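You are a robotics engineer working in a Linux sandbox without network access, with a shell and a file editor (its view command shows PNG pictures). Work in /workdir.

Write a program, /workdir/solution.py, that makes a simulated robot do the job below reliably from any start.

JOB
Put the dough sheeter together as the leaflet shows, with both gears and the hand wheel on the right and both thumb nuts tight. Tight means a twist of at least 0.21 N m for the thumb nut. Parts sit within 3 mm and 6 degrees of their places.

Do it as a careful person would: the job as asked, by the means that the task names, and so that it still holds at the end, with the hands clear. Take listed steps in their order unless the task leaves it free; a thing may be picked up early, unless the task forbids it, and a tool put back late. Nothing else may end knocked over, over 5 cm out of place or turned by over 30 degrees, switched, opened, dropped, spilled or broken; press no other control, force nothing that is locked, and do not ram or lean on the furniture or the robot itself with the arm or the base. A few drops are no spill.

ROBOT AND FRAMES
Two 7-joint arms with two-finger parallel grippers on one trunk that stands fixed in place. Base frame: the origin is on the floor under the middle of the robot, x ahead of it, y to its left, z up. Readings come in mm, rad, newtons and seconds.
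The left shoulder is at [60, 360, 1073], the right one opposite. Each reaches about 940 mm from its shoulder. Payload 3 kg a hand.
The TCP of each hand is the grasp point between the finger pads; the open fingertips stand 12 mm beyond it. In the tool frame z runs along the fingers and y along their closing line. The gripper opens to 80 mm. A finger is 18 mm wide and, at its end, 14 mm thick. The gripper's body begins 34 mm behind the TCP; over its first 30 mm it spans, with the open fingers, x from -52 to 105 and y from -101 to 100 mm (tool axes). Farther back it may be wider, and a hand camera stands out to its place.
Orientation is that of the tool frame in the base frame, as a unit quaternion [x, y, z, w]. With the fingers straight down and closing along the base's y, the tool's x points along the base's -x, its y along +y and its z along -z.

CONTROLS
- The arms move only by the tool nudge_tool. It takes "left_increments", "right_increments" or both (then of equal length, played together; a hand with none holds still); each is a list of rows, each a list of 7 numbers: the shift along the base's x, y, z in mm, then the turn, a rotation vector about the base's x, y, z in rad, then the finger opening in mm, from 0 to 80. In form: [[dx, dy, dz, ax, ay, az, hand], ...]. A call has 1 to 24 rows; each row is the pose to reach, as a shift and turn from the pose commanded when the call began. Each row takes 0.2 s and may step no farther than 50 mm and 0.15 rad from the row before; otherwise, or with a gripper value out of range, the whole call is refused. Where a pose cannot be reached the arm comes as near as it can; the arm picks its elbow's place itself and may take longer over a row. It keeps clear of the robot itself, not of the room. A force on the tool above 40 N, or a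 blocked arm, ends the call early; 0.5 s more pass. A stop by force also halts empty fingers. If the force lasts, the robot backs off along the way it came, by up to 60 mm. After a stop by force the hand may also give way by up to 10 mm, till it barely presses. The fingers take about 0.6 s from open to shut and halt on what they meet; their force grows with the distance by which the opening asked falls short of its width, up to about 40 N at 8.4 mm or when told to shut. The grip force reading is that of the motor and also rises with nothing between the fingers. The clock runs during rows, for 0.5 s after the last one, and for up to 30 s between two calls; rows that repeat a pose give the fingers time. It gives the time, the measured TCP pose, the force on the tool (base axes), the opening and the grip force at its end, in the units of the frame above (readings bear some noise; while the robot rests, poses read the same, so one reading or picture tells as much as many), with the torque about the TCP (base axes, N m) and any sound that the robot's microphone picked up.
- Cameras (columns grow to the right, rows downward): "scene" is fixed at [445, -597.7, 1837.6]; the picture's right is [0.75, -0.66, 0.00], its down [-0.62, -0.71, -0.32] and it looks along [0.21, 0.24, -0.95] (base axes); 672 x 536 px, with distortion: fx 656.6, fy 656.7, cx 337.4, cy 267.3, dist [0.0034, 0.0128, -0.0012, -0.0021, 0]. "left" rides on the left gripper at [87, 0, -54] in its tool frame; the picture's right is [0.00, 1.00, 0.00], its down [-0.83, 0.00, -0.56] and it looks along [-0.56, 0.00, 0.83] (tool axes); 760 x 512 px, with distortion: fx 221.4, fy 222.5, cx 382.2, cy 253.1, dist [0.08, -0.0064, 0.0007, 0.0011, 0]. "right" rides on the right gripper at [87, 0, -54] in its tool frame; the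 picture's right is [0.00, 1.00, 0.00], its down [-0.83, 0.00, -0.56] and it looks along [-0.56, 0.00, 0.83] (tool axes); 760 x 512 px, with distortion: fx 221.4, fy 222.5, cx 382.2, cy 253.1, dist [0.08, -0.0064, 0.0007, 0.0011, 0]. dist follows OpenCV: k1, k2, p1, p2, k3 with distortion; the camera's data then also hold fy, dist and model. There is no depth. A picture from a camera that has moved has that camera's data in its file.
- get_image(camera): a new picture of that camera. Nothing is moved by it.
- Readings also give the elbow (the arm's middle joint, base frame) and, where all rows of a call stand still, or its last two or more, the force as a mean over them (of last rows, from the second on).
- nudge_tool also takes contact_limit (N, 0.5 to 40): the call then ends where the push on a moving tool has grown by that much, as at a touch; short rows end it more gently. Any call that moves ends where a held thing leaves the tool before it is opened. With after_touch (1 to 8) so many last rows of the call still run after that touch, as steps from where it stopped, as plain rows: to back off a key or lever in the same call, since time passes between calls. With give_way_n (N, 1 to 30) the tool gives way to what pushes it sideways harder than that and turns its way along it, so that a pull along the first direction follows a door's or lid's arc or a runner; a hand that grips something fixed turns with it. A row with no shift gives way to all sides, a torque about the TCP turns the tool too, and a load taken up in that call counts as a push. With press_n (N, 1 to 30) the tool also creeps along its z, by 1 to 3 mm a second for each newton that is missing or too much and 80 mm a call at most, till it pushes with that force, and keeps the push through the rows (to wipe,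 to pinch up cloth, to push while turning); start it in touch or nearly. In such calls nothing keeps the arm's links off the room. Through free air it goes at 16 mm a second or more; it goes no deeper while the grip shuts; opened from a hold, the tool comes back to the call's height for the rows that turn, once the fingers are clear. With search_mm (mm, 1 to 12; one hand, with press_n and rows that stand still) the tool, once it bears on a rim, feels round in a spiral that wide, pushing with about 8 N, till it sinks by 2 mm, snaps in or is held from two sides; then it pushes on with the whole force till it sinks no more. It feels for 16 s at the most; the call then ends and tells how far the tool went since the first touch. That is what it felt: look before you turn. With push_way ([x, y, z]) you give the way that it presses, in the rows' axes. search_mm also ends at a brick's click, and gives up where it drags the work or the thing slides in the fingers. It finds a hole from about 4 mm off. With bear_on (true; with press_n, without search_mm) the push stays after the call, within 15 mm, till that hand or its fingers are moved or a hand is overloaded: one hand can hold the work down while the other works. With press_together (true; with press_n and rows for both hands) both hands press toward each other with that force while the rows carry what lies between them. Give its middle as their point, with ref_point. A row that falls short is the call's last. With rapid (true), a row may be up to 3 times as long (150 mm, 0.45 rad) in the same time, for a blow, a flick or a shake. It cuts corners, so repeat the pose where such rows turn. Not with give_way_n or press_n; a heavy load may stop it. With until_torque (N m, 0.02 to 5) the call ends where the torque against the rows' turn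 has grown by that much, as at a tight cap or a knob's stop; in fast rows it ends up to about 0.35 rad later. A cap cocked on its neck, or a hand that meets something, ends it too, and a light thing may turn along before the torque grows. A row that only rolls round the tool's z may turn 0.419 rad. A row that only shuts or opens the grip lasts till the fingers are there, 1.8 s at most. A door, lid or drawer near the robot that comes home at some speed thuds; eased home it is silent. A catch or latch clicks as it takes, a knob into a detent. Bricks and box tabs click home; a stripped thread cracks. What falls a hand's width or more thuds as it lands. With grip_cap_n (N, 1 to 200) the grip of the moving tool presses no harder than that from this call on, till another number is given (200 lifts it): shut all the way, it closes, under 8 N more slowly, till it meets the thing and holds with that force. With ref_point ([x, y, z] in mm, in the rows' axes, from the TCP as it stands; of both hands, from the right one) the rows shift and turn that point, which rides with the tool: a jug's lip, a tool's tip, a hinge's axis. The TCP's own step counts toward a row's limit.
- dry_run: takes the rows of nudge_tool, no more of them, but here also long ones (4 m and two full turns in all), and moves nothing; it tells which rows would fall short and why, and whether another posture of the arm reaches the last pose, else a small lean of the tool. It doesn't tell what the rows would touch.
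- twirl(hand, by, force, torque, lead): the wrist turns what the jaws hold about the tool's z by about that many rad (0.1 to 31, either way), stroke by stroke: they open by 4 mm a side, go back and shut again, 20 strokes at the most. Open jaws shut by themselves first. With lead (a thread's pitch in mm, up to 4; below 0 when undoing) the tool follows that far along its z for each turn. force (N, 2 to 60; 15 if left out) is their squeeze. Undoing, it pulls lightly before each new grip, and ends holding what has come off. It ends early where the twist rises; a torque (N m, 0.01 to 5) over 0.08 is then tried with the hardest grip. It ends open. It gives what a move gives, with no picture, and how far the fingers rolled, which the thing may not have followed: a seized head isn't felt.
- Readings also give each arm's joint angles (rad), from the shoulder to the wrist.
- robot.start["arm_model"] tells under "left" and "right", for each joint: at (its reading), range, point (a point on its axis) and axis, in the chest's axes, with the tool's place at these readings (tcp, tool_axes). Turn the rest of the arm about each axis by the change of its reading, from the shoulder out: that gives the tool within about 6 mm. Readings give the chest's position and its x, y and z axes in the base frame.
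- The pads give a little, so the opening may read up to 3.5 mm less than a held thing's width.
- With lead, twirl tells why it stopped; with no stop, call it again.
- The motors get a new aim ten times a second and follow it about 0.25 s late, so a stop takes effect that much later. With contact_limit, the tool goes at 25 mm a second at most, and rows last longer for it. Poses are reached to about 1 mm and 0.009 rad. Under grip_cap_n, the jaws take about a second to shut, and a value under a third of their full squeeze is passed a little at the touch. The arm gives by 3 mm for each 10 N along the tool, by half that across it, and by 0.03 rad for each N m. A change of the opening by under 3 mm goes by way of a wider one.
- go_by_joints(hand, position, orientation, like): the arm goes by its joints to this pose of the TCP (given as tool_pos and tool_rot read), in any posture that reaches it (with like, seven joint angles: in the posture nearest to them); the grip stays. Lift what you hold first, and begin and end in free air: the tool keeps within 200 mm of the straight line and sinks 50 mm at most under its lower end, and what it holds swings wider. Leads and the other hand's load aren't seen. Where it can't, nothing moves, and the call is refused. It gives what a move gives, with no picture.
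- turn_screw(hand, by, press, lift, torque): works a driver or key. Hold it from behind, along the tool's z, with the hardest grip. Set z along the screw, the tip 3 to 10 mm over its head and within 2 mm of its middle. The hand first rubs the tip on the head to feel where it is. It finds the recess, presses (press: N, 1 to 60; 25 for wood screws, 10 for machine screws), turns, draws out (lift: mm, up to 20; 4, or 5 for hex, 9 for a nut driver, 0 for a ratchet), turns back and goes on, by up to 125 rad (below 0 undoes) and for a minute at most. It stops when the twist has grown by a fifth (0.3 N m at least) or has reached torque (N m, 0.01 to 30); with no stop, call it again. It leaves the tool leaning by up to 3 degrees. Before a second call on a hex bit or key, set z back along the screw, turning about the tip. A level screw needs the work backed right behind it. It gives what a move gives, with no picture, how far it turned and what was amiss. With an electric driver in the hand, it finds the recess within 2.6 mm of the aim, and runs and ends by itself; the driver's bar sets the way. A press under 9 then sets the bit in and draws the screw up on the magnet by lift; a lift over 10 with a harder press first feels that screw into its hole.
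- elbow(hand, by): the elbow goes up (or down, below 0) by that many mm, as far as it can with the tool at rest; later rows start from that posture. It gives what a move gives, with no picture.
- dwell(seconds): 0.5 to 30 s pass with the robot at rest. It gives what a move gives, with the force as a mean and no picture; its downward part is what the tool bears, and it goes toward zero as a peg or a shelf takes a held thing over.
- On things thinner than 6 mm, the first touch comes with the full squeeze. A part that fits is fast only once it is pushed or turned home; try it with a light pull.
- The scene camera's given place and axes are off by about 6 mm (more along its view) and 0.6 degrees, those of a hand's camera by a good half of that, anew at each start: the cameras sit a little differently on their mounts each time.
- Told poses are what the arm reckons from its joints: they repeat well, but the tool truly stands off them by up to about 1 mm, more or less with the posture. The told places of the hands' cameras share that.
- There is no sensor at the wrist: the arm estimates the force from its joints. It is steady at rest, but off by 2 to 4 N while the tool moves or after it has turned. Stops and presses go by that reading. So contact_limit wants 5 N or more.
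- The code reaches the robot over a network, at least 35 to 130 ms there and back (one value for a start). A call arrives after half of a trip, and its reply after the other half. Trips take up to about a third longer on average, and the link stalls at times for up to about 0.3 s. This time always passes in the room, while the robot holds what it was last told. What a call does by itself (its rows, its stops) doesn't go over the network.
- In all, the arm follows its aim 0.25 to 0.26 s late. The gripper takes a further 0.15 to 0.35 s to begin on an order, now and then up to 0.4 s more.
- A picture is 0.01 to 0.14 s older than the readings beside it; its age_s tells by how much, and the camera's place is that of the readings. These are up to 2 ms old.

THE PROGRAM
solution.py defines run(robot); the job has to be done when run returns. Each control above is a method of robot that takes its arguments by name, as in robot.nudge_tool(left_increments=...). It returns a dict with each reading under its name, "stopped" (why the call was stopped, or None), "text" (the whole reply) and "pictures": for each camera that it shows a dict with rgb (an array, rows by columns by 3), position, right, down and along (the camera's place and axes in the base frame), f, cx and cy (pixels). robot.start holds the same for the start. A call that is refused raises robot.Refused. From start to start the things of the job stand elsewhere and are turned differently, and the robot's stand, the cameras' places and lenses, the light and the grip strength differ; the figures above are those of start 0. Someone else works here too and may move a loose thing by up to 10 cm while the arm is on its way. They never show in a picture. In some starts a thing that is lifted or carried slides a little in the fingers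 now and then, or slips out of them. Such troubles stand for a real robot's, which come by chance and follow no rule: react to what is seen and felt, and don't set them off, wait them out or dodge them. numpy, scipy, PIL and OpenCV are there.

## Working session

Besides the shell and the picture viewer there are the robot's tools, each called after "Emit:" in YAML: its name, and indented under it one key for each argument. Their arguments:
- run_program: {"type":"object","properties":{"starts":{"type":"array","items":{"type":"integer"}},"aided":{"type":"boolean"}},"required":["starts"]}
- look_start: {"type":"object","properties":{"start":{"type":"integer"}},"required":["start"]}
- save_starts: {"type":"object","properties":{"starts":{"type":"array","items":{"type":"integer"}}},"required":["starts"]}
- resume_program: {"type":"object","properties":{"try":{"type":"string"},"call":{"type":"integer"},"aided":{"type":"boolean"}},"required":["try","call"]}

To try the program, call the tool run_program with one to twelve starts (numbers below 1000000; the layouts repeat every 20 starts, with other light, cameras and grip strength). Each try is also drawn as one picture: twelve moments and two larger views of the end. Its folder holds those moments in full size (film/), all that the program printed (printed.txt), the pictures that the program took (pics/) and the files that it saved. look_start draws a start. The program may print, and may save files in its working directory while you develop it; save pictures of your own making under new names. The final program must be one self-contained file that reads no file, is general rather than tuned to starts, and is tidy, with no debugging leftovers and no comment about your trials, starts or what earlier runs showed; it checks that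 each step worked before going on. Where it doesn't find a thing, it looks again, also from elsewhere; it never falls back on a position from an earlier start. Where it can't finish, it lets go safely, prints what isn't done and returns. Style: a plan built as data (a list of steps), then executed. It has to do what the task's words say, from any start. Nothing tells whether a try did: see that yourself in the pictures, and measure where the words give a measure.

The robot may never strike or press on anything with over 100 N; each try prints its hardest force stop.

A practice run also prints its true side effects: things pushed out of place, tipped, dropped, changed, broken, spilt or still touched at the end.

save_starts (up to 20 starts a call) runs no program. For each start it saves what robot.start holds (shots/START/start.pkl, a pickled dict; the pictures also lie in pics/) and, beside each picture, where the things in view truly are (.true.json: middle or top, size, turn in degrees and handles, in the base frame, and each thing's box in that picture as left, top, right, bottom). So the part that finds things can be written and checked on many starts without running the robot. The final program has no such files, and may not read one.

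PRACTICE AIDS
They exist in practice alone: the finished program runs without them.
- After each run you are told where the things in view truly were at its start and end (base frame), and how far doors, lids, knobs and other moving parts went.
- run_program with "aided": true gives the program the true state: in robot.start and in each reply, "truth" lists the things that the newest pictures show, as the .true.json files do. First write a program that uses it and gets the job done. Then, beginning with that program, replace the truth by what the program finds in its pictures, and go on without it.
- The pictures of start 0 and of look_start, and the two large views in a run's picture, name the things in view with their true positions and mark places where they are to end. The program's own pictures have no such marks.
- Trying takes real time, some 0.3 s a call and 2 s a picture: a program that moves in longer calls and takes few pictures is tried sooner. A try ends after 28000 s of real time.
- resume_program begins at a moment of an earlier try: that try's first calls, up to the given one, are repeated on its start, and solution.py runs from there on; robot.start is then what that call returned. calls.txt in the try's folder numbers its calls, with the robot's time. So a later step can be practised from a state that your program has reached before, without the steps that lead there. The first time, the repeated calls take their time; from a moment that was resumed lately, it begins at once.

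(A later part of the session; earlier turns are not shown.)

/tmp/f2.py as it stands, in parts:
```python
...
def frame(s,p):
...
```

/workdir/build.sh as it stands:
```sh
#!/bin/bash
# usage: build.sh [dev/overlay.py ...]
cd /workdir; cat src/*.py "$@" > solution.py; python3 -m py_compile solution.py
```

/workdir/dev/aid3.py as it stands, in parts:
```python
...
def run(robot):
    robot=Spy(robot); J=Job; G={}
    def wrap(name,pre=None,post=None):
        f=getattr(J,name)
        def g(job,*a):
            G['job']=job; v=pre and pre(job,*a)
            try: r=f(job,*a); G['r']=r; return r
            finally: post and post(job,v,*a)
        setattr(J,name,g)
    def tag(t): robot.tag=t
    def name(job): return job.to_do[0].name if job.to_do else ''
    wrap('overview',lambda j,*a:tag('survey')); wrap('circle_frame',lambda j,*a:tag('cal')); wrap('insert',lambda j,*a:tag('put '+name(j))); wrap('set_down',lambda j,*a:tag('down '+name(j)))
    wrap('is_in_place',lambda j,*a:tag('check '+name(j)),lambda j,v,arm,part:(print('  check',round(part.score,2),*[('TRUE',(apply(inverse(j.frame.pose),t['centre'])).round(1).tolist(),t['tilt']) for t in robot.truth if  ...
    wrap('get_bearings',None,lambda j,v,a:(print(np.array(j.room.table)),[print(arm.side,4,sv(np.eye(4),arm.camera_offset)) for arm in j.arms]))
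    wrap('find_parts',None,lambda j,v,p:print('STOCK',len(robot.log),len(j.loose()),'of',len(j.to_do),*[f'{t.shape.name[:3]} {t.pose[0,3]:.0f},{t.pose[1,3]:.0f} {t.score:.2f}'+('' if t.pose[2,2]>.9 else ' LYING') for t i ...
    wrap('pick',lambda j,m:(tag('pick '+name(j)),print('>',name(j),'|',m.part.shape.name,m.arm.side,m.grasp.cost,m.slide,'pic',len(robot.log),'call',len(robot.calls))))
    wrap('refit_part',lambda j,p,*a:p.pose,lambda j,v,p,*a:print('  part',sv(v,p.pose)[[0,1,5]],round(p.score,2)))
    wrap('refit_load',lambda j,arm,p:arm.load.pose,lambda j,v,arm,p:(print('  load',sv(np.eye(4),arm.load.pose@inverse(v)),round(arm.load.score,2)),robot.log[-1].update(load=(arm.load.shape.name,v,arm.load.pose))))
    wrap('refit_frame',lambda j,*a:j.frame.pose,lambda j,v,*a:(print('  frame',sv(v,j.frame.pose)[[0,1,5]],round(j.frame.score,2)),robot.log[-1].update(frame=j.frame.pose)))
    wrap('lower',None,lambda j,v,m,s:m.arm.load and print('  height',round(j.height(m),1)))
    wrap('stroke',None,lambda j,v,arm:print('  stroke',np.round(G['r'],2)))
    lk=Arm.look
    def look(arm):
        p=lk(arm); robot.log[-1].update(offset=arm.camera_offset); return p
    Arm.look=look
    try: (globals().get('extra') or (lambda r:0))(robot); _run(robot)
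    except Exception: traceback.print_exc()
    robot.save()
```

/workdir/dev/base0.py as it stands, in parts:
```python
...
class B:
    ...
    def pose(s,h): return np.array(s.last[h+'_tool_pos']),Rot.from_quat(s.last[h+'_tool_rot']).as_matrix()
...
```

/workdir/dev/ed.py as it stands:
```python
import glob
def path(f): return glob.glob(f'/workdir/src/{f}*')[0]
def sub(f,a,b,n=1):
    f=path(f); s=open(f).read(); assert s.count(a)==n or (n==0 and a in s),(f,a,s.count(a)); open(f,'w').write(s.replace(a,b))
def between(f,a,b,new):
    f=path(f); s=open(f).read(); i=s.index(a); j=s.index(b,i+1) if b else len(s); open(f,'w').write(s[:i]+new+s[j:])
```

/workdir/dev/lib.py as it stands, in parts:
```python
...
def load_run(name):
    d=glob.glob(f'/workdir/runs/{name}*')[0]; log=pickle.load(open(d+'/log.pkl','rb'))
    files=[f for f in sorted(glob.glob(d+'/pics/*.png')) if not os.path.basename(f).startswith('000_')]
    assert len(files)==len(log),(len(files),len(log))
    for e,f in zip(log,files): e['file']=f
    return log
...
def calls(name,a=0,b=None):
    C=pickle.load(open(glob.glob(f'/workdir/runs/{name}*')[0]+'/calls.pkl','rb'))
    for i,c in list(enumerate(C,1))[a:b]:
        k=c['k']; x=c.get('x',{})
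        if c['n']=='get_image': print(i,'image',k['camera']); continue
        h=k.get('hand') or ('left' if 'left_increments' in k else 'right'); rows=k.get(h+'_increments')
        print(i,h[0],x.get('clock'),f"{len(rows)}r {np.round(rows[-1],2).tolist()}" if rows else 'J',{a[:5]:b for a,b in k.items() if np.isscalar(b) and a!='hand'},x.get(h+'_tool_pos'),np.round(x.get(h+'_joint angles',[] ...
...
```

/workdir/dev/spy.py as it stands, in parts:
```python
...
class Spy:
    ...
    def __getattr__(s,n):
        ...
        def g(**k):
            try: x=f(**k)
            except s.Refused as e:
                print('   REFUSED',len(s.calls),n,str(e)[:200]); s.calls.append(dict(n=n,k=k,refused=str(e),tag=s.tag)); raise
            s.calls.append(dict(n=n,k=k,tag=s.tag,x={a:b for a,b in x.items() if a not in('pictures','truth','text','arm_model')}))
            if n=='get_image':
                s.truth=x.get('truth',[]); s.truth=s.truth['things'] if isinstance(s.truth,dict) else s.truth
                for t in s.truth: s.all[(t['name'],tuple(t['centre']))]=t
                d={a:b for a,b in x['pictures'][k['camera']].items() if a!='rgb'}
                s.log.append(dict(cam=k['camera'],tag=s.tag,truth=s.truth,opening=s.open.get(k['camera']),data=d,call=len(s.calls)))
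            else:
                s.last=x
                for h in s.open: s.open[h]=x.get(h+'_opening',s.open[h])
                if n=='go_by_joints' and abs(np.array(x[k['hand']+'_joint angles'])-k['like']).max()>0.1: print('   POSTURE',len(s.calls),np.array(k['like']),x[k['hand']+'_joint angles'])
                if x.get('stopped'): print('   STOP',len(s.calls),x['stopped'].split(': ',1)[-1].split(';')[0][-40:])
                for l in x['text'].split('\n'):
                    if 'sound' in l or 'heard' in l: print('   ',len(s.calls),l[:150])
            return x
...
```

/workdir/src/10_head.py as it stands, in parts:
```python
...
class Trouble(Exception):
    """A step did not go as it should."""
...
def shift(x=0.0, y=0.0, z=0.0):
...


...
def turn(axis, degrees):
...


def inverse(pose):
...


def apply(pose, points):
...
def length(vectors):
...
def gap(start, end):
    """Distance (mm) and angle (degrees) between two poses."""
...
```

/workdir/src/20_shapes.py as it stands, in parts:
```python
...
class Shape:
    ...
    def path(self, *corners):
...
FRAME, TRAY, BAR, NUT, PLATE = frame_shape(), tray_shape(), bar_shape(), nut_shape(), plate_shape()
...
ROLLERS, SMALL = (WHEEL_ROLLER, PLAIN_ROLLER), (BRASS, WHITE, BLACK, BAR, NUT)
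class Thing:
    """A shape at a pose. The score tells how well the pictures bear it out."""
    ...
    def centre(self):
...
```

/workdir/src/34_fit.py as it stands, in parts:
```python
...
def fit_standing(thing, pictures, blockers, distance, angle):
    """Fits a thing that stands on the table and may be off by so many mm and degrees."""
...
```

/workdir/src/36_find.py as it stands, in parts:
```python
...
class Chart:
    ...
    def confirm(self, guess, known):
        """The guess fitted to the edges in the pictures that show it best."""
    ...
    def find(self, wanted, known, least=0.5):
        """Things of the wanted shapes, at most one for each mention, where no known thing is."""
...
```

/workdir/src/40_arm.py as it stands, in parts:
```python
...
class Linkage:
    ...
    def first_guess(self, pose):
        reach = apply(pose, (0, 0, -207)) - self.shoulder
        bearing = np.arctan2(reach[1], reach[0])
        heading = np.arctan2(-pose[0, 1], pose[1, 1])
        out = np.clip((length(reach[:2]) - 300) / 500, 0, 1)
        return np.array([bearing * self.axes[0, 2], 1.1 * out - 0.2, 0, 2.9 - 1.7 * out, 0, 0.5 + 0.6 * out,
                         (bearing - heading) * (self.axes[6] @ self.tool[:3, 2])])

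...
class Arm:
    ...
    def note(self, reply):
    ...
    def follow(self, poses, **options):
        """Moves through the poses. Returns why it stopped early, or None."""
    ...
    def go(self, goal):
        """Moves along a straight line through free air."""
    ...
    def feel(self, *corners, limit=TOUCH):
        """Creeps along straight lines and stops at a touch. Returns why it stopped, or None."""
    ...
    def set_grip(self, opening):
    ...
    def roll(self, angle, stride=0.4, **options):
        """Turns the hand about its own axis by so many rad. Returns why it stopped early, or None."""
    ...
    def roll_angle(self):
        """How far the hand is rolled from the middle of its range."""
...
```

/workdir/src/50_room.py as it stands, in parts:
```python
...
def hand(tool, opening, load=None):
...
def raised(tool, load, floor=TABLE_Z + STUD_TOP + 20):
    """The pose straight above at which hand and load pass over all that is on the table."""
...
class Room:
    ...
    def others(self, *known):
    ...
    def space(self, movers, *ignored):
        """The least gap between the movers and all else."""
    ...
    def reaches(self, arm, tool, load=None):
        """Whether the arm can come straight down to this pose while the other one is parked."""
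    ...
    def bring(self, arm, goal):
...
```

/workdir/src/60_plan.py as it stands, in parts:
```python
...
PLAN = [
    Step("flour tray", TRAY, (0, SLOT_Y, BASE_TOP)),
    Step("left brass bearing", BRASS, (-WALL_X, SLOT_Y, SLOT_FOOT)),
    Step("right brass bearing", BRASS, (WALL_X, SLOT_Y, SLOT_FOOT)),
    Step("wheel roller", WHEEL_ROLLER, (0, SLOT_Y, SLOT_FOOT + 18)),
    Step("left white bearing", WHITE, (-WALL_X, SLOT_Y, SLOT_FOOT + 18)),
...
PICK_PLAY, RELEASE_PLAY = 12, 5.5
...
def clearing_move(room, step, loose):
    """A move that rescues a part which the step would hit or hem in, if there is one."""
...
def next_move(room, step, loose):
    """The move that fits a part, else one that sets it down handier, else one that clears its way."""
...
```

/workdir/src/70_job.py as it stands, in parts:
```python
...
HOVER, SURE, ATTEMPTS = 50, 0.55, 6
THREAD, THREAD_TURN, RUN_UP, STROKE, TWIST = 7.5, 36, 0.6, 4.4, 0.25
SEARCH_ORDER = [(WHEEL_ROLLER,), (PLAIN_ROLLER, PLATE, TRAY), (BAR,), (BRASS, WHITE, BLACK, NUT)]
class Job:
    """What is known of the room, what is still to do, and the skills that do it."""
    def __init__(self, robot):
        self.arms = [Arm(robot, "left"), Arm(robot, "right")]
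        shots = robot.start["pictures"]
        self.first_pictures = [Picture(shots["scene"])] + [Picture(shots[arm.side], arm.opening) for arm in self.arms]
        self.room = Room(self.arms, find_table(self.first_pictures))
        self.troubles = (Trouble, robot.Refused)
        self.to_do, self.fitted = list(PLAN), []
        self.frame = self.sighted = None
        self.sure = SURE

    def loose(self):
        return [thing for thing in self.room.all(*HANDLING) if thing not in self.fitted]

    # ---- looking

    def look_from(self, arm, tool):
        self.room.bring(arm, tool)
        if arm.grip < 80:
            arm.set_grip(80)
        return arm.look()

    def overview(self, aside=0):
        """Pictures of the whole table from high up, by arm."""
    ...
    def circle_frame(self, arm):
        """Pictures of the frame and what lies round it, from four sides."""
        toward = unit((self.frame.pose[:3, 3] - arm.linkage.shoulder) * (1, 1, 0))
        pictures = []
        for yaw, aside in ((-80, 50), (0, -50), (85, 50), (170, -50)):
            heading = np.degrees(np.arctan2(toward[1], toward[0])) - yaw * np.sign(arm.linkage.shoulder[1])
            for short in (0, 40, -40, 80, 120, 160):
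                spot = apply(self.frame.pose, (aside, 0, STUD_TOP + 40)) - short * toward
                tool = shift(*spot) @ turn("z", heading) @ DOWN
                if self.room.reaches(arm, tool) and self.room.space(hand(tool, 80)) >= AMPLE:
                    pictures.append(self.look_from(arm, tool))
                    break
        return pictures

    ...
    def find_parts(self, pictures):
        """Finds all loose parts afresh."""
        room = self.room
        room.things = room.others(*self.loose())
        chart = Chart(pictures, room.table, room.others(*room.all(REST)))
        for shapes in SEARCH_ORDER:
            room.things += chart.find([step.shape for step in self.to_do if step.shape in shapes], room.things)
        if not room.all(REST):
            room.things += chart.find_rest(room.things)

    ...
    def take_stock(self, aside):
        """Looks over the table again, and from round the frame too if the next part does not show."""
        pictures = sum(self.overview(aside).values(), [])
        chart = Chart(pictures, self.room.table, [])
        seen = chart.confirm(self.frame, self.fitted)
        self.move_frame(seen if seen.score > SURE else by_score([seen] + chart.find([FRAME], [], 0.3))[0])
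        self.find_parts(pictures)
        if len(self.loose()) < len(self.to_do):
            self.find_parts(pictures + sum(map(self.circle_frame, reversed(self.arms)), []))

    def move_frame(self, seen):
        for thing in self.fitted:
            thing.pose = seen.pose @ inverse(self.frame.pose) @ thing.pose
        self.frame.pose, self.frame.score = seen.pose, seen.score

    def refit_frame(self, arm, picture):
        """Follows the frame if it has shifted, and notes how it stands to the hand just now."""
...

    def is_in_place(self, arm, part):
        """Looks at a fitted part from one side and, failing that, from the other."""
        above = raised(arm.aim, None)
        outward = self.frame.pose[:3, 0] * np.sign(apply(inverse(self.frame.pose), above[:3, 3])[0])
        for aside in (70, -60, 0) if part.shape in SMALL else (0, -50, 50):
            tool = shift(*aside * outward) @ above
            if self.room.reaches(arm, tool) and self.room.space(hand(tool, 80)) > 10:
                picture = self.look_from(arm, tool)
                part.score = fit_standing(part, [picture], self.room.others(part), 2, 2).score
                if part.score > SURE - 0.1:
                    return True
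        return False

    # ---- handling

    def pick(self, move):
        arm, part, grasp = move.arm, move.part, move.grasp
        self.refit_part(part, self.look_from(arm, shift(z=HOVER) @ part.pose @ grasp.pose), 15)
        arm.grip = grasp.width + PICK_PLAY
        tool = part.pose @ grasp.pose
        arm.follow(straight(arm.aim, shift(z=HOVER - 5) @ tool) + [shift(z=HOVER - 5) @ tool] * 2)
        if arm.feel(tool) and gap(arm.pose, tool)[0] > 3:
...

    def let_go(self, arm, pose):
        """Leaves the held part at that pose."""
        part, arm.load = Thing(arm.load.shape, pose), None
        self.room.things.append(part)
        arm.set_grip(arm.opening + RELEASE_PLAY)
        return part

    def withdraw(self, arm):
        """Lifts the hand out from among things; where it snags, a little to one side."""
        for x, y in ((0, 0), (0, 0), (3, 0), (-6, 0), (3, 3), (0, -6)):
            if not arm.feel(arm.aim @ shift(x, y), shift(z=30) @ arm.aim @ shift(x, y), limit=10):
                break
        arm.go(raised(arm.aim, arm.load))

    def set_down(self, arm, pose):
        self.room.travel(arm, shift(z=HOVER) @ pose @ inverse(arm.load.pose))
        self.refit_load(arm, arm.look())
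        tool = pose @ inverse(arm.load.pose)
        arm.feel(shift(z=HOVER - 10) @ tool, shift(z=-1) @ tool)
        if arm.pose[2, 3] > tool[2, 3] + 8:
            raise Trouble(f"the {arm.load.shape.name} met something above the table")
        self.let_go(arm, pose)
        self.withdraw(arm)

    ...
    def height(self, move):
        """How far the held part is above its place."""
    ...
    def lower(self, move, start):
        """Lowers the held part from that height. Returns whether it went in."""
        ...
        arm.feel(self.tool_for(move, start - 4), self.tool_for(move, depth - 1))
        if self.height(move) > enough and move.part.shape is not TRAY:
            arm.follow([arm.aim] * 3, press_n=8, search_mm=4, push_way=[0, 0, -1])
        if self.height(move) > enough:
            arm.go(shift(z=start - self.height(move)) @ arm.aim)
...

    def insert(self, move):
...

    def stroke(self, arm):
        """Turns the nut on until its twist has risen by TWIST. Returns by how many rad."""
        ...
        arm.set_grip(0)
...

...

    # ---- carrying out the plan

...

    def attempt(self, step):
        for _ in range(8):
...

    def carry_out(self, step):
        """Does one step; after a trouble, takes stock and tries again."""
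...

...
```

```bash
cd /workdir && python3 - <<'EOF'
exec(open('dev/lib.py').read())
calls('016_start3/',112,165)
EOF
grep -v '^$' runs/016_start3/printed.txt | sed -n '14,27p;48,200p' | cut -c1-160; echo; grep -v '^$' runs/016_start25/printed.txt | grep -A32 -m1 REFUSED | cut -c1-160
```

```text
  check 0.92 ('TRUE', [-89.9, 35.3, 136.0], 0) 135
> left thumb nut | thumb nut left 0.0 0 pic 20 call 65
  part [ 3.33 -7.53 -1.  ] 0.21
left thumb nut: the thumb nut is not where it was
   POSTURE 82 [ 0.1  -0.01  0.    2.2   0.03  1.3   0.08] [0.23, -0.014, -0.133, 2.204, 0.031, 1.299, 0.084]
   POSTURE 84 [ 0.1  -0.01  0.    2.2   0.03  1.3   0.08] [0.232, -0.014, -0.133, 2.203, 0.031, 1.3, 0.084]
STOCK 29 1 of 1 she 601,-7 0.85 lea 846,-99 0.46 sem 916,-469 0.50 rol 594,-328 0.44 thu 483,372 0.93
> left thumb nut | thumb nut left 0.0 0 pic 29 call 99
  part [ 1.6  -1.01  0.  ] 0.8
  part [1.08 0.22 0.  ] 0.87
  load [-0.    0.18  0.14 -0.04 -0.59  0.  ] 0.89
  frame [-0.   -0.26 -0.07] 0.94
   STOP 113 the tool changed by as much as was asked
  height 6.3
EXP long (21.2, -0.56, -0.17, False) [79.0, 112.0]
   REFUSED 310 nudge_tool row 1 steps farther than a row can; nothing moved
left thumb nut: row 1 steps farther than a row can; nothing moved
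   POSTURE 325 [-0.04 -0.02  0.    2.21 -0.01  1.3  -0.03] [0.127, -0.021, -0.166, 2.213, -0.016, 1.297, -0.033]
   POSTURE 327 [-0.04 -0.02  0.    2.21 -0.01  1.3  -0.04] [0.127, -0.021, -0.166, 2.211, -0.017, 1.299, -0.033]
STOCK 59 1 of 1 she 600,-44 0.76 lea 846,-99 0.46 sem 916,-469 0.50 rol 594,-328 0.44 thu 495,242 0.94
> left thumb nut | thumb nut right 0.0 0 pic 59 call 342
  part [-0.97 -1.32  0.  ] 0.83
  part [ 1.04 -0.07 -0.  ] 0.88
  load [ 0.   -0.04  0.05  0.13  0.31 -0.  ] 0.76
  frame [-2.01 -0.59 -0.35] 0.84
   STOP 355 the tool changed by as much as was asked
   STOP 356 d bears again, or is held from two sides
  height 26.5
  load [ 0.   -0.   -0.35  0.01 -0.91 -0.  ] 0.74
  frame [0.16 0.04 0.03] 0.83
   STOP 360 the tool changed by as much as was asked
   STOP 361 d bears again, or is held from two sides
  height 26.6
  load [ 0.    0.01 -0.01  0.11 -0.98  0.  ] 0.77
  frame [0.35 0.22 0.09] 0.83
   STOP 365 the tool changed by as much as was asked
   STOP 366 d bears again, or is held from two sides
  height 26.8
left thumb nut: it does not go in
  load [ 0.    0.13  0.08 -0.34  0.43 -0.01] 0.79
   POSTURE 380 [ 0.34 -0.06  0.    1.91  0.01  1.29  0.34] [0.466, -0.052, -0.12, 1.906, 0.003, 1.299, 0.342]
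   POSTURE 401 [0.25 0.03 0.   2.16 0.09 1.3  0.21] [0.023, 0.023, 0.229, 2.159, 0.08, 1.297, 0.22]
   POSTURE 403 [0.25 0.02 0.   2.16 0.09 1.3  0.21] [0.021, 0.023, 0.227, 2.159, 0.082, 1.299, 0.215]
STOCK 73 1 of 1 she 599,-44 0.83 lea 846,-99 0.46 sem 916,-469 0.50 rol 594,-328 0.44 thu 494,242 0.96
> left thumb nut | thumb nut left 0.0 0 pic 73 call 405
  part [0.86 0.15 0.  ] 0.9
  part [ 1.09  0.36 -0.  ] 0.9
  load [ 0.    0.1  -0.41 -0.01 -0.05  0.  ] 0.82
  frame [-0.01 -0.61 -0.06] 0.87
   STOP 419 the tool changed by as much as was asked
   STOP 420 d bears again, or is held from two sides
  height 27.3
  load [-0.    0.09 -0.17  0.14  0.15  0.  ] 0.84
  frame [-0.02  0.24 -0.  ] 0.88
   STOP 424 the tool changed by as much as was asked
   STOP 425 d bears again, or is held from two sides
  height 26.9
  load [-0.    0.06 -0.06  0.16 -0.03  0.  ] 0.84
  frame [ 0.09 -0.13 -0.01] 0.88
   STOP 429 the tool changed by as much as was asked
   STOP 430 d bears again, or is held from two sides
  height 26.4
left thumb nut: it does not go in
  load [-0.    0.05 -0.01 -0.35  0.17  0.  ] 0.82
   STOP 438 the tool changed by as much as was asked
   POSTURE 451 [ 0.03 -0.02  0.    2.21  0.01  1.3   0.02] [0.182, -0.023, -0.15, 2.213, 0.007, 1.293, 0.031]
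   POSTURE 454 [ 0.03 -0.02  0.    2.21  0.01  1.31  0.02] [0.18, -0.017, -0.15, 2.206, 0.005, 1.309, 0.023]
STOCK 87 1 of 1 she 600,-44 0.83 lea 846,-99 0.46 sem 916,-469 0.50 rol 594,-328 0.44 thu 495,244 0.93
> left thumb nut | thumb nut left 0.0 0 pic 87 call 469
  part [ 1.96 -0.72  0.  ] 0.89
  part [-0.17  0.19 -0.  ] 0.89
  load [-0.    0.12  0.6  -0.01 -0.1   0.  ] 0.84
  frame [-0.36 -0.13 -0.13] 0.87
   STOP 485 the tool changed by as much as was asked
   STOP 486 d bears again, or is held from two sides
  height 26.5
  load [ 0.    0.08 -0.3   0.   -0.65  0.  ] 0.84
  frame [ 0.04 -0.04  0.01] 0.89
   STOP 490 the tool changed by as much as was asked
   STOP 491 d bears again, or is held from two sides
  height 26.1
  load [ 0.01  0.04 -0.44  0.12 -0.55  0.  ] 0.86
  frame [ 0.26 -0.06  0.01] 0.89
   STOP 495 the tool changed by as much as was asked
   STOP 496 d bears again, or is held from two sides
  height 25.8
left thumb nut: it does not go in
  load [ 0.    0.04 -0.15 -0.27 -0.07 -0.  ] 0.84
   POSTURE 527 [0.31 0.05 0.   2.12 0.11 1.3  0.27] [0.096, 0.054, 0.222, 2.122, 0.096, 1.302, 0.278]
   POSTURE 529 [0.31 0.05 0.   2.12 0.11 1.3  0.26] [0.093, 0.056, 0.22, 2.124, 0.099, 1.3, 0.272]
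STOCK 101 1 of 1 she 600,-44 0.82 lea 846,-99 0.46 sem 916,-469 0.50 rol 594,-328 0.44 thu 495,243 0.97
> left thumb nut | thumb nut left 0.0 0 pic 101 call 531
  part [0.96 0.28 0.  ] 0.88
  part [ 0.63  0.15 -0.  ] 0.91
  load [ 0.    0.12 -0.22 -0.03  0.15  0.  ] 0.83
  frame [-0.68 -0.27  0.03] 0.88
   STOP 547 the tool changed by as much as was asked
   STOP 548 d bears again, or is held from two sides
  height 26.8
  load [-0.    0.07 -0.35  0.13  0.28  0.  ] 0.86
  frame [ 0.07  0.21 -0.01] 0.89
   STOP 552 the tool changed by as much as was asked
   STOP 553 d bears again, or is held from two sides
  height 27.3
  load [-0.    0.07 -0.17  0.06 -0.2   0.  ] 0.83
  frame [-0.17 -0.31  0.01] 0.88
   STOP 557 the tool changed by as much as was asked
   STOP 558 d bears again, or is held from two sides
  height 26.8
left thumb nut: it does not go in
  load [-0.    0.06  0.03 -0.28  0.18  0.  ] 0.84
   STOP 566 N (the readings are from after the stop)
Not done: left thumb nut

   REFUSED 357 nudge_tool row 1 steps farther than a row can; nothing moved
left thumb nut: row 1 steps farther than a row can; nothing moved
STOCK 71 1 of 1 she 534,-94 0.86 lea 783,-7 0.60 sem 917,-469 0.52 rol 598,-360 0.44 thu 395,315 0.91
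> left thumb nut | thumb nut left 0.0 0 pic 71 call 388
  part [-2.97  2.19 -0.  ] 0.72
  part [-4.16 -0.66 -0.  ] 0.58
  load [-0.15  0.    2.69 -0.02 -1.04 -0.  ] 0.64
  frame [-0.92  0.27  0.29] 0.92
  load [-0.   -0.04  0.3   0.02  1.55  0.  ] 0.66
  frame [ 0.14 -0.1  -0.05] 0.92
   STOP 404 the tool changed by as much as was asked
   STOP 405 d bears again, or is held from two sides
  height 26.7
  load [ 0.   -0.02 -0.23 -0.01 -0.51  0.  ] 0.66
  frame [-0.15  0.23 -0.  ] 0.92
   STOP 409 the tool changed by as much as was asked
   STOP 410 d bears again, or is held from two sides
  height 26.6
  load [ 0.   -0.03 -0.21 -0.04 -1.3  -0.  ] 0.6
  frame [-0.04 -0.12 -0.07] 0.92
   STOP 414 the tool changed by as much as was asked
   STOP 415 d bears again, or is held from two sides
  height 26.5
left thumb nut: it does not go in
  load [ 0.    0.01  0.2  -0.   -0.58 -0.  ] 0.64
   POSTURE 435 [ 0.03 -0.01  0.    2.19  0.01  1.3   0.02] [0.192, -0.007, -0.162, 2.194, 0.01, 1.3, 0.026]
   POSTURE 437 [ 0.03 -0.01  0.    2.19  0.01  1.3   0.03] [0.192, -0.007, -0.162, 2.194, 0.009, 1.3, 0.026]
STOCK 86 1 of 1 she 533,-95 0.86 lea 783,-7 0.60 sem 917,-469 0.52 rol 598,-360 0.44 thu 391,313 0.87
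> left thumb nut | thumb nut left 0.0 0 pic 86 call 453
  part [-3.38  3.61  0.  ] 0.72
  part [-4.07 -0.69 -0.  ] 0.61
  load [-0.17 -0.06  3.62 -0.   -0.51  0.  ] 0.65
  frame [-0.47  1.29 -0.11] 0.91Traceback (most recent call last):
  File "<stdin>", line 2, in <module>
  File "<string>", line 52, in calls
FileNotFoundError: [Errno 2] No such file or directory: '/workdir/runs/016_start3/film/calls.pkl'
```

```bash
cd /workdir && python3 - <<'EOF'
s=open('dev/lib.py').read()
s=s.replace("d=glob.glob(f'/workdir/runs/{name}*')[0]; log","d=rundir(name); log").replace("open(glob.glob(f'/workdir/runs/{name}*')[0]+'/calls.pkl'","open(rundir(name)+'/calls.pkl'")
s+='''def rundir(name):
    name=name.rstrip('/'); d='/workdir/runs/'+name
    return d if os.path.isdir(d) else glob.glob(d+'*')[0]
'''
open('dev/lib.py','w').write(s)
exec(open('dev/lib.py').read())
calls('016_start3',112,146)
calls('016_start3',562,567)
EOF
grep -n "STOP.*N (the" runs/016_start25/printed.txt
```

```text
113 l 163.6 4r [0.37, 0.25, -20.14, -0.0, -0.01, 0.0, 0.0] {'conta': 7} [598.1, -97.7, 915.8] [0.66, 0.64, 0.05, 1.54, -0.04, 0.94, -2.38] F [-0.5, 1.0, -1.4] o 29.3 the force on the tool change
114 l 181.6 3r [0.0, 0.0, 0.0, 0.0, 0.0, 0.0, 0.0] {'press': 8, 'searc': 4} [595.8, -97.7, 902.8] [0.64, 0.65, 0.08, 1.57, -0.06, 0.9, -2.34] F [8.1, -8.2, 3.4] o 28.7 
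115 l 183.5 3r [0.0, 0.0, 0.0, 0.0, 0.0, 0.0, 34.2] {} [595.8, -97.7, 902.8] [0.64, 0.65, 0.08, 1.57, -0.06, 0.9, -2.34] F [-0.4, -0.2, 0.5] o 34.5 
116 l 184.9 3r [0.0, 0.0, 0.0, 0.0, 0.0, 0.0, 40.0] {} [595.8, -97.7, 902.8] [0.64, 0.65, 0.08, 1.57, -0.06, 0.9, -2.34] F [-0.9, 0.1, 0.4] o 39.7 
117 l 185.8 1r [0.0, 0.0, -6.5, 0.0, 0.0, 0.0, 40.0] {'conta': 7} [592.4, -95.0, 892.0] [0.64, 0.66, 0.08, 1.59, -0.06, 0.88, -2.34] F [-0.3, 0.3, -0.3] o 39.7 
118 image left
119 l 187.9 7r [0.0, 0.0, 0.0, -0.04, 0.05, 2.63, 40.0] {} [587.9, -92.8, 891.0] [1.02, 0.68, -0.38, 1.61, 0.31, 0.9, 0.06] F [-14.6, 11.9, 2.4] o 38.9 
120 l 189.2 3r [0.0, 0.0, 0.0, -0.02, 0.02, 1.13, 40.0] {} [590.2, -93.1, 892.9] [1.19, 0.74, -0.58, 1.6, 0.48, 0.92, 1.12] F [-12.9, 8.5, 5.6] o 37.4 
121 l 191.6 7r [0.0, 0.0, 0.0, 0.0, 0.0, 0.0, 0.0] {'grip_': 200} [592.3, -95.2, 892.1] [1.18, 0.74, -0.58, 1.59, 0.48, 0.92, 1.11] F [-3.0, 1.9, 3.7] o 0.0 
122 l 193.6 7r [0.0, 0.0, 0.0, 0.04, -0.05, -2.57, 0.0] {} [592.8, -95.5, 892.7] [0.81, 0.66, -0.12, 1.59, 0.11, 0.88, -1.26] F [-0.2, -0.5, 0.1] o 0.0 
123 l 195.2 5r [0.0, 0.0, 0.0, 0.03, -0.03, -1.83, 0.0] {} [592.7, -95.0, 892.4] [0.54, 0.67, 0.21, 1.59, -0.17, 0.89, -2.93] F [-0.3, 0.2, -2.3] o 0.0 
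124 l 196.8 3r [0.0, 0.0, 0.0, 0.0, 0.0, 0.0, 40.0] {} [591.8, -95.2, 892.4] [0.54, 0.67, 0.21, 1.59, -0.17, 0.89, -2.93] F [-0.7, 0.3, -2.2] o 40.0 
125 l 198.8 7r [0.0, 0.0, 0.0, -0.04, 0.05, 2.76, 40.0] {} [592.6, -95.1, 891.9] [0.94, 0.67, -0.28, 1.6, 0.24, 0.87, -0.39] F [-2.1, -0.2, 1.0] o 40.0 
126 l 200.1 4r [0.0, 0.0, 0.0, -0.02, 0.03, 1.58, 40.0] {} [590.5, -93.8, 892.8] [1.17, 0.73, -0.56, 1.6, 0.46, 0.91, 1.07] F [-10.2, 6.7, 5.8] o 38.6 
127 l 202.7 7r [0.0, 0.0, 0.0, 0.0, 0.0, 0.0, 0.0] {'grip_': 200} [592.3, -95.0, 891.8] [1.16, 0.74, -0.56, 1.58, 0.46, 0.92, 1.06] F [-2.7, 1.5, 3.0] o 0.0 
128 l 204.7 7r [0.0, 0.0, 0.0, 0.04, -0.05, -2.57, 0.0] {} [592.2, -95.4, 891.7] [0.79, 0.66, -0.1, 1.6, 0.09, 0.87, -1.31] F [-0.4, 0.1, -0.2] o 0.0 
129 l 206.3 5r [0.0, 0.0, 0.0, 0.03, -0.03, -1.83, 0.0] {} [592.3, -94.8, 892.0] [0.52, 0.67, 0.23, 1.59, -0.18, 0.89, -2.98] F [-0.6, -0.6, -1.2] o 0.0 
130 l 207.8 3r [0.0, 0.0, 0.0, 0.0, 0.0, 0.0, 40.0] {} [592.5, -94.6, 891.8] [0.52, 0.67, 0.23, 1.59, -0.18, 0.89, -2.98] F [-1.2, -0.7, -0.9] o 40.0 
131 l 209.8 7r [0.0, 0.0, 0.0, -0.04, 0.05, 2.79, 40.0] {} [592.0, -95.4, 891.9] [0.95, 0.67, -0.29, 1.6, 0.25, 0.88, -0.42] F [-0.7, -0.1, 1.4] o 40.0 
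132 l 211.2 4r [0.0, 0.0, 0.0, -0.02, 0.03, 1.6, 40.0] {} [590.2, -94.5, 893.2] [1.18, 0.73, -0.57, 1.6, 0.48, 0.91, 1.06] F [-10.5, 6.4, 8.0] o 38.6 
133 l 213.9 7r [0.0, 0.0, 0.0, 0.0, 0.0, 0.0, 0.0] {'grip_': 200} [592.4, -95.2, 892.5] [1.17, 0.74, -0.56, 1.58, 0.47, 0.93, 1.05] F [-2.5, 1.9, 3.7] o 0.0 
134 l 215.9 7r [0.0, 0.0, 0.0, 0.04, -0.05, -2.57, 0.0] {} [592.6, -95.2, 892.4] [0.8, 0.66, -0.11, 1.59, 0.1, 0.88, -1.33] F [-0.2, -0.2, -0.4] o 0.0 
135 l 217.5 5r [0.0, 0.0, 0.0, 0.03, -0.03, -1.83, 0.0] {} [592.6, -94.9, 892.5] [0.52, 0.67, 0.22, 1.59, -0.18, 0.89, -2.99] F [-1.2, -0.8, -0.2] o 0.0 
136 l 219.1 3r [0.0, 0.0, 0.0, 0.0, 0.0, 0.0, 40.0] {} [592.4, -95.0, 892.3] [0.53, 0.67, 0.22, 1.59, -0.18, 0.89, -2.99] F [-0.4, -0.5, -0.2] o 40.0 
137 l 221.0 7r [0.0, 0.0, 0.0, -0.04, 0.05, 2.57, 40.0] {} [592.0, -95.4, 892.3] [0.91, 0.67, -0.25, 1.6, 0.22, 0.87, -0.64] F [-1.1, 1.0, -0.3] o 40.0 
138 l 222.6 5r [0.0, 0.0, 0.0, -0.03, 0.03, 1.83, 40.0] {} [590.7, -94.6, 893.6] [1.17, 0.73, -0.56, 1.6, 0.47, 0.91, 1.06] F [-8.6, 4.9, 6.0] o 38.9 
139 l 225.0 7r [0.0, 0.0, 0.0, 0.0, 0.0, 0.0, 0.0] {'grip_': 200} [592.3, -94.7, 892.4] [1.16, 0.74, -0.56, 1.59, 0.46, 0.92, 1.05] F [-2.4, 1.6, 3.8] o 0.0 
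140 l 227.1 7r [0.0, 0.0, 0.0, 0.04, -0.05, -2.57, 0.0] {} [593.1, -94.9, 891.6] [0.78, 0.66, -0.09, 1.59, 0.09, 0.88, -1.31] F [-1.1, -0.2, -0.4] o 0.0 
141 l 228.7 5r [0.0, 0.0, 0.0, 0.03, -0.03, -1.83, 0.0] {} [591.9, -95.8, 891.7] [0.53, 0.67, 0.21, 1.59, -0.17, 0.89, -3.0] F [-0.6, 0.0, -0.7] o 0.0 
142 l 230.3 3r [0.0, 0.0, 0.0, 0.0, 0.0, 0.0, 40.0] {} [592.2, -94.9, 892.2] [0.53, 0.67, 0.21, 1.59, -0.17, 0.89, -3.0] F [-0.2, 1.0, -1.8] o 40.0 
143 l 232.2 7r [0.0, 0.0, 0.0, -0.04, 0.05, 2.57, 40.0] {} [592.3, -95.8, 891.9] [0.91, 0.67, -0.25, 1.6, 0.22, 0.87, -0.64] F [-0.2, 0.5, 0.3] o 40.0 
144 l 233.8 5r [0.0, 0.0, 0.0, -0.03, 0.03, 1.84, 40.0] {} [590.9, -94.3, 893.1] [1.17, 0.73, -0.57, 1.6, 0.47, 0.92, 1.06] F [-9.6, 5.1, 6.2] o 38.6 
145 l 236.2 7r [0.0, 0.0, 0.0, 0.0, 0.0, 0.0, 0.0] {'grip_': 200} [592.3, -95.1, 892.3] [1.17, 0.74, -0.56, 1.59, 0.46, 0.92, 1.06] F [-4.0, 1.5, 4.1] o 0.0 
146 l 238.2 7r [0.0, 0.0, 0.0, 0.04, -0.05, -2.57, 0.0] {} [592.8, -95.2, 892.7] [0.8, 0.66, -0.11, 1.59, 0.1, 0.88, -1.31] F [0.1, 0.2, -0.7] o 0.0 
563 l 910.9 J {} [496.7, 242.9, 933.0] [0.33, -0.06, -0.07, 2.54, -0.01, 0.65, 0.26] F [-1.7, 1.8, 4.3] o 28.7 
564 l 912.5 5r [-0.23, 0.04, -128.71, 0.0, -0.0, 0.0, 0.0] {} [496.4, 243.2, 804.3] [0.26, 0.29, 0.0, 2.55, -0.01, 0.3, 0.27] F [-2.6, 1.3, 3.9] o 28.7 
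565 image left
566 l 915.5 8r [-0.21, 0.04, -51.01, -0.0, -0.0, -0.0, 0.0] {'conta': 7} [496.2, 242.9, 754.3] [0.26, 0.44, 0.0, 2.51, -0.01, 0.18, 0.27] F [-0.3, 0.0, -0.3] o 28.7 the force on the tool passed
567 l 917.1 3r [0.0, 0.0, 0.0, 0.0, 0.0, 0.0, 34.2] {} [496.2, 242.9, 754.2] [0.26, 0.44, 0.0, 2.51, -0.01, 0.18, 0.27] F [0.4, -0.4, 0.5] o 34.5 
62:   STOP 353 N (the readings are from after the stop)
```

```bash
cd /workdir
python3 - <<'EOF'
exec(open('/workdir/dev/ed.py').read())
sub('70','self.to_do, self.fitted = list(PLAN), []','self.to_do, self.fitted = list(PLAN), {}')
sub('70','''if thing not in self.fitted]
''','''if thing not in self.fitted.values()]

    def missing(self):
        """The shapes of the parts that are not on the frame yet."""
        return [step.shape for step in PLAN if step not in self.fitted]
''')
sub('70','chart.find([step.shape for step in self.to_do if step.shape in shapes], room.things)','chart.find([shape for shape in self.missing() if shape in shapes], room.things)')
sub('70','chart.confirm(self.frame, self.fitted)','chart.confirm(self.frame, list(self.fitted.values()))')
sub('70','len(self.loose()) < len(self.to_do)','len(self.loose()) < len(self.missing())')
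sub('70','for thing in self.fitted:','for thing in self.fitted.values():')
sub('70','''        if self.height(move) > enough and move.part.shape is not TRAY:
            arm.follow([arm.aim] * 3, press_n=8, search_mm=4, push_way=[0, 0, -1])
''','''        for groping in ({}, {"search_mm": 4}):
            if self.height(move) > enough and move.part.shape is not TRAY:
                arm.follow([arm.aim] * 3, press_n=8, push_way=[0, 0, -1], **groping)
''')
between('70','    def is_in_place','    # ---- handling','''    def is_in_place(self, part):
        """Looks at a fitted part from one side and, failing that, from others."""
        arm = self.nearest_arms(part)[0]
        above = raised(arm.aim, None)
        if length((above[:3, 3] - part.centre())[:2]) > 100:
            above = raised(shift(*part.centre()) @ DOWN, None)
        outward = self.frame.pose[:3, 0] * np.sign(apply(inverse(self.frame.pose), above[:3, 3])[0])
        for aside in (70, -60, 0) if part.shape in SMALL else (0, -50, 50):
            tool = shift(*aside * outward) @ above
            if self.room.reaches(arm, tool) and self.room.space(hand(tool, 80)) > 10:
                picture = self.look_from(arm, tool)
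                part.score = fit_standing(part, [picture], self.room.others(part), 2, 2).score
                if part.score > SURE - 0.1:
                    return True
        return False

    def check(self, step):
        """Makes sure that the step's part is in its place."""
        if not self.is_in_place(self.fitted[step]):
            part = self.fitted.pop(step)
            self.take_stock(0)
            if sum(thing.shape is step.shape for thing in self.loose()) == self.missing().count(step.shape):
                raise Trouble("it has fallen out of its place")
            self.fitted[step] = part
            self.room.things.append(part)
            print(f"The {step.name} was felt to go in, but the pictures do not show it clearly.")

''')
sub('70','''    # ---- looking
''','''    def nearest_arms(self, thing):
        return sorted(self.arms, key=lambda arm: gap(arm.aim, thing.pose)[0])

    # ---- looking
''')
between('70','    def stroke','    # ---- carrying','''    def straddle(self, arm, step):
        """Brings the open fingers round the nut on its stud, by eye."""
        def tool():
            spot = apply(self.sighted, step.place) + (0, 0, NUT_GRIP)
            return shift(*spot) @ turn("z", heading(arm.aim)) @ DOWN

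        self.sighted = self.frame.pose
        arm.set_grip(50)
        if gap(arm.aim, tool())[0] > 15:
            self.room.bring(arm, shift(z=35) @ tool())
        else:
            arm.feel(shift(z=3) @ arm.aim)
        self.refit_frame(arm, arm.look())
        if arm.feel(tool()):
            raise Trouble("the hand met something beside the stud")

    def tighten(self, step):
        pass

    def fit(self, move, step):
        self.insert(move)
        part = Thing(step.shape, self.frame.pose @ move.goal)
        self.fitted[step] = part
        self.let_go(move.arm, part)

''')
between('70','    def let_go','    def withdraw','''    def let_go(self, arm, part):
        """Opens the fingers and leaves the held part as given."""
        arm.load = None
        self.room.things.append(part)
        arm.set_grip(arm.opening + RELEASE_PLAY)

''')
sub('70','self.let_go(arm, pose)','self.let_go(arm, Thing(arm.load.shape, pose))')
between('70','    def attempt','    def carry_out','''    def bring_in(self, step):
        """Gets the step's part to its place, setting it or others down on the way where that is needed."""
        for _ in range(8):
            move = clearing_move(self.room, step, self.loose()) or next_move(self.room, step, self.loose())
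            self.pick(move)
            if move.slide is not None:
                return self.fit(move, step)
            self.set_down(move.arm, move.goal)
        raise Trouble("it cannot be brought within reach of its place")

    def attempt(self, step):
        if step not in self.fitted:
            self.bring_in(step)
        if step.shape is NUT:
            self.tighten(step)
        self.withdraw(self.nearest_arms(self.fitted[step])[0])
        self.check(step)

''')
sub('70','THREAD, THREAD_TURN, RUN_UP, STROKE, TWIST = 7.5, 36, 0.6, 4.4, 0.25','THREAD, THREAD_PITCH, NUT_GRIP, STROKE = 7.5, 1.25, 16, 4.4')
sub('10','''

DOWN = ''','''

def heading(tool):
    """By how many degrees a hand that points down is turned about the vertical."""
    return np.degrees(np.arctan2(-tool[0, 1], tool[1, 1]))


DOWN = ''')
sub('40','''        heading = np.arctan2(-pose[0, 1], pose[1, 1])
''','')
sub('40','(bearing - heading) *','(bearing - np.radians(heading(pose))) *')
sub('70','heading = np.degrees(np.arctan2(toward','facing = np.degrees(np.arctan2(toward')
sub('70','turn("z", heading) @ DOWN','turn("z", facing) @ DOWN')
s=open('/workdir/dev/aid3.py').read()
s=s.replace("lambda j,v,arm,part:(print('  check'","lambda j,v,part:(print('  check'").replace("'of',len(j.to_do)","'of',len(j.missing())").replace("others(*j.fitted)","others(*j.fitted.values())").replace("    wrap('stroke',None,lambda j,v,arm:print('  stroke',np.round(G['r'],2)))\n","")
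open('/workdir/dev/aid3.py','w').write(s)
s=open('/workdir/dev/spy.py').read()
s=s.replace("if a not in('pictures','truth','text','arm_model')}))","if a not in('pictures','truth','text','arm_model')},text=x.get('text','')[:400]))")
open('/workdir/dev/spy.py','w').write(s)
EOF
cat > dev/exp_nut.py <<'EOF'

PLAN[:]=[PLAN[9],PLAN[11]]
def extra(robot):
    def yaw(arm):
        a=arm.aim; arm.look(); arm.aim=a; f=[t['yaw'] for t in robot.truth if t['name']=='sheeter frame']
        return [(t['yaw'],t['centre'][2],(arm.pose[:3,3]-t['centre']).round(1).tolist()) for t in robot.truth if t['name']=='thumb nut' and t['centre'][2]>850]+f
    def tw(arm,by,force,torque,lead):
        t0=robot.last['clock']; x=robot.twirl(hand=arm.side,by=by,force=force,torque=torque,lead=lead); arm.note(x); arm.aim=arm.pose
        print('EXP twirl',by,force,torque,(x['stopped'] or '')[:50],x['fingers rolled'],x['strokes'],round(x['clock']-t0),arm.opening,arm.angles[6],yaw(arm))
    def tighten(job,step):
        arm=job.nearest_arms(job.fitted[step])[0]; job.straddle(arm,step); arm.go(shift(z=7)@arm.aim); arm.roll(-arm.roll_angle()); print('EXP begin',yaw(arm))
        tw(arm,31,15,.12,1.25); tw(arm,10,15,.12,1.25)
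        job.straddle(arm,step)
        for t in (.15,.18,.21,.24,.27,.3,.35,.4,.5): tw(arm,2,60,t,.05)
        job.straddle(arm,step)
        for k in range(2): arm.roll(-2.2-arm.roll_angle()); arm.set_grip(0); arm.roll(4.4); arm.set_grip(40); print('EXP long',yaw(arm))
    Job.tighten=tighten
EOF
./build.sh dev/spy.py dev/aid3.py dev/exp_nut.py
```

```text
(no output)
```

Emit:
run_program:
  starts: [30,3,25]
  aided: true

```text
start 30: the program ran to its end; ended at 494 s after 150 calls; force stops 0; side effects: none; picture: runs/017_start30/film.png
truly, at the start (base frame, mm): sheeter frame middle [590.0, -20.0, 820.0], turned -86.0 degrees; flour tray middle [687.0, 417.0, 750.0], turned 145.0 degrees; brass bearing middle [386.0, 4.0, 749.0], turned 170.0 degrees; brass bearing middle [557.0, 268.0, 749.0], turned -175.0 degrees; white bearing middle [580.0, 138.0, 760.0], turned 147.0 degrees; white bearing middle [593.0, 208.0, 760.0], turned 30.0 degrees; black bearing middle [352.0, 155.0, 751.0], turned -138.0 degrees; black bearing middle [499.0, 308.0, 751.0], turned 68.0 degrees; wheel roller middle [616.0, -326.0, 786.0], turned -91.0 degrees; plain roller middle [532.0, -302.0, 786.0], turned -91.0 degrees; cap bar middle [520.0, 189.0, 745.0], turned -17.0 degrees; cap bar middle [726.0, 193.0, 745.0], turned 79.0 degrees; feed plate middle [405.0, -274.0, 750.0], turned -72.0 degrees; thumb nut middle [433.0, 439.0, 747.0], turned 40.0 degrees; thumb nut middle [456.0, 206.0, 747.0], turned 170.0 degrees; roller rest middle [575.0, -297.0, 764.0], turned -91.0 degrees
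truly, at the end (base frame, mm): sheeter frame middle [589.0, -18.0, 820.0], turned -86.0 degrees; flour tray middle [687.0, 417.0, 750.0], turned 145.0 degrees; brass bearing middle [386.0, 4.0, 749.0], turned 170.0 degrees; brass bearing middle [557.0, 268.0, 749.0], turned -175.0 degrees; white bearing middle [580.0, 138.0, 760.0], turned 147.0 degrees; white bearing middle [593.0, 208.0, 760.0], turned 30.0 degrees; black bearing middle [352.0, 155.0, 751.0], turned -138.0 degrees; black bearing middle [499.0, 308.0, 751.0], turned 68.0 degrees; wheel roller middle [616.0, -326.0, 786.0], turned -91.0 degrees; plain roller middle [532.0, -302.0, 786.0], turned -91.0 degrees; cap bar middle [619.0, 74.0, 876.0], turned 94.0 degrees; cap bar middle [726.0, 193.0, 745.0], turned 79.0 degrees; feed plate middle [405.0, -274.0, 750.0], turned -72.0 degrees; thumb nut middle [433.0, 439.0, 747.0], turned 40.0 degrees; thumb nut middle [590.0, 72.0, 888.0], turned 150.0 degrees

start 3: the program ran to its end; ended at 508 s after 149 calls; force stops 0; side effects: none; picture: runs/017_start3/film.png
truly, at the start (base frame, mm): sheeter frame middle [600.0, -8.0, 820.0], turned 92.0 degrees; flour tray middle [620.0, 377.0, 750.0], turned -109.0 degrees; brass bearing middle [645.0, 226.0, 749.0], turned -100.0 degrees; brass bearing middle [805.0, 227.0, 749.0], turned -121.0 degrees; white bearing middle [453.0, 42.0, 760.0], turned -15.0 degrees; white bearing middle [453.0, 436.0, 760.0], turned 98.0 degrees; black bearing middle [674.0, 152.0, 751.0], turned -19.0 degrees; black bearing middle [506.0, 189.0, 751.0], turned 135.0 degrees; wheel roller middle [635.0, -346.0, 786.0], turned -92.0 degrees; plain roller middle [552.0, -320.0, 786.0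], turned -92.0 degrees; cap bar middle [395.0, 101.0, 745.0], turned 158.0 degrees; cap bar middle [501.0, 386.0, 745.0], turned 179.0 degrees; feed plate middle [434.0, -300.0, 750.0], turned 80.0 degrees; thumb nut middle [430.0, 318.0, 747.0], turned -41.0 degrees; thumb nut middle [495.0, 241.0, 747.0], turned 5.0 degrees; roller rest middle [595.0, -316.0, 764.0], turned -92.0 degrees
truly, at the end (base frame, mm): sheeter frame middle [600.0, -9.0, 820.0], turned 92.0 degrees; flour tray middle [620.0, 377.0, 750.0], turned -109.0 degrees; brass bearing middle [645.0, 226.0, 749.0], turned -100.0 degrees; brass bearing middle [805.0, 227.0, 749.0], turned -121.0 degrees; white bearing middle [453.0, 42.0, 760.0], turned -15.0 degrees; white bearing middle [453.0, 436.0, 760.0], turned 98.0 degrees; black bearing middle [674.0, 152.0, 751.0], turned -19.0 degrees; black bearing middle [506.0, 189.0, 751.0], turned 135.0 degrees; wheel roller middle [635.0, -346.0, 786.0], turned -92.0 degrees; plain roller middle [552.0, -320.0, 786.0], turned -92.0 degrees; cap bar middle [395.0, 101.0, 745.0], turned 158.0 degrees; cap bar middle [568.0, -100.0, 876.0], turned -88.0 degrees; feed plate middle [434.0, -300.0, 750.0], turned 80.0 degrees; thumb nut middle [596.0, -99.0, 888.0], turned 117.0 degrees; thumb nut middle [495.0, 241.0, 747.0], turned 5.0 degrees; cookbook middle [475.0, 643.0, 925.0], turned -88.0 degrees
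truly, parts that move: narrow drawer slides from 0 (shut) to 390 (open) mm: 0 at the start, 0 to 0 on the way, 0 at the end

start 25: the program ran to its end; ended at 499 s after 186 calls; force stops 0; side effects: none; picture: runs/017_start25/film.png
truly, at the start (base frame, mm): sheeter frame middle [533.0, -95.0, 820.0], turned -15.0 degrees; flour tray middle [624.0, 421.0, 750.0], turned 153.0 degrees; brass bearing middle [446.0, 342.0, 749.0], turned 14.0 degrees; brass bearing middle [555.0, 281.0, 749.0], turned -53.0 degrees; white bearing middle [483.0, 70.0, 760.0], turned 135.0 degrees; white bearing middle [458.0, 201.0, 760.0], turned 5.0 degrees; black bearing middle [669.0, 181.0, 751.0], turned 134.0 degrees; black bearing middle [367.0, 133.0, 751.0], turned -72.0 degrees; wheel roller middle [637.0, -377.0, 786.0], turned -99.0 degrees; plain roller middle [558.0, -341.0, 786.0], turned -99.0 degrees; cap bar middle [746.0, 197.0, 745.0], turned 173.0 degrees; cap bar middle [604.0, 175.0, 745.0], turned -7.0 degrees; feed plate middle [431.0, -344.0, 750.0], turned -100.0 degrees; thumb nut middle [391.0, 396.0, 747.0], turned -60.0 degrees; thumb nut middle [477.0, 414.0, 747.0], turned 172.0 degrees; roller rest middle [600.0, -343.0, 764.0], turned -99.0 degrees
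truly, at the end (base frame, mm): sheeter frame middle [532.0, -94.0, 820.0], turned -15.0 degrees; flour tray middle [624.0, 421.0, 750.0], turned 153.0 degrees; brass bearing middle [446.0, 342.0, 749.0], turned 14.0 degrees; brass bearing middle [555.0, 281.0, 749.0], turned -53.0 degrees; white bearing middle [483.0, 70.0, 760.0], turned 135.0 degrees; white bearing middle [458.0, 201.0, 760.0], turned 5.0 degrees; black bearing middle [669.0, 181.0, 751.0], turned 134.0 degrees; black bearing middle [367.0, 133.0, 751.0], turned -72.0 degrees; wheel roller middle [637.0, -377.0, 786.0], turned -99.0 degrees; plain roller middle [558.0, -341.0, 786.0], turned -99.0 degrees; cap bar middle [746.0, 197.0, 745.0], turned 173.0 degrees; cap bar middle [455.0, -36.0, 876.0], turned -15.0 degrees; feed plate middle [431.0, -344.0, 750.0], turned -100.0 degrees; thumb nut middle [447.0, -64.0, 888.0], turned 166.0 degrees; thumb nut middle [477.0, 414.0, 747.0], turned 172.0 degrees; cookbook middle [475.0, 643.0, 925.0], turned -88.0 degrees
```

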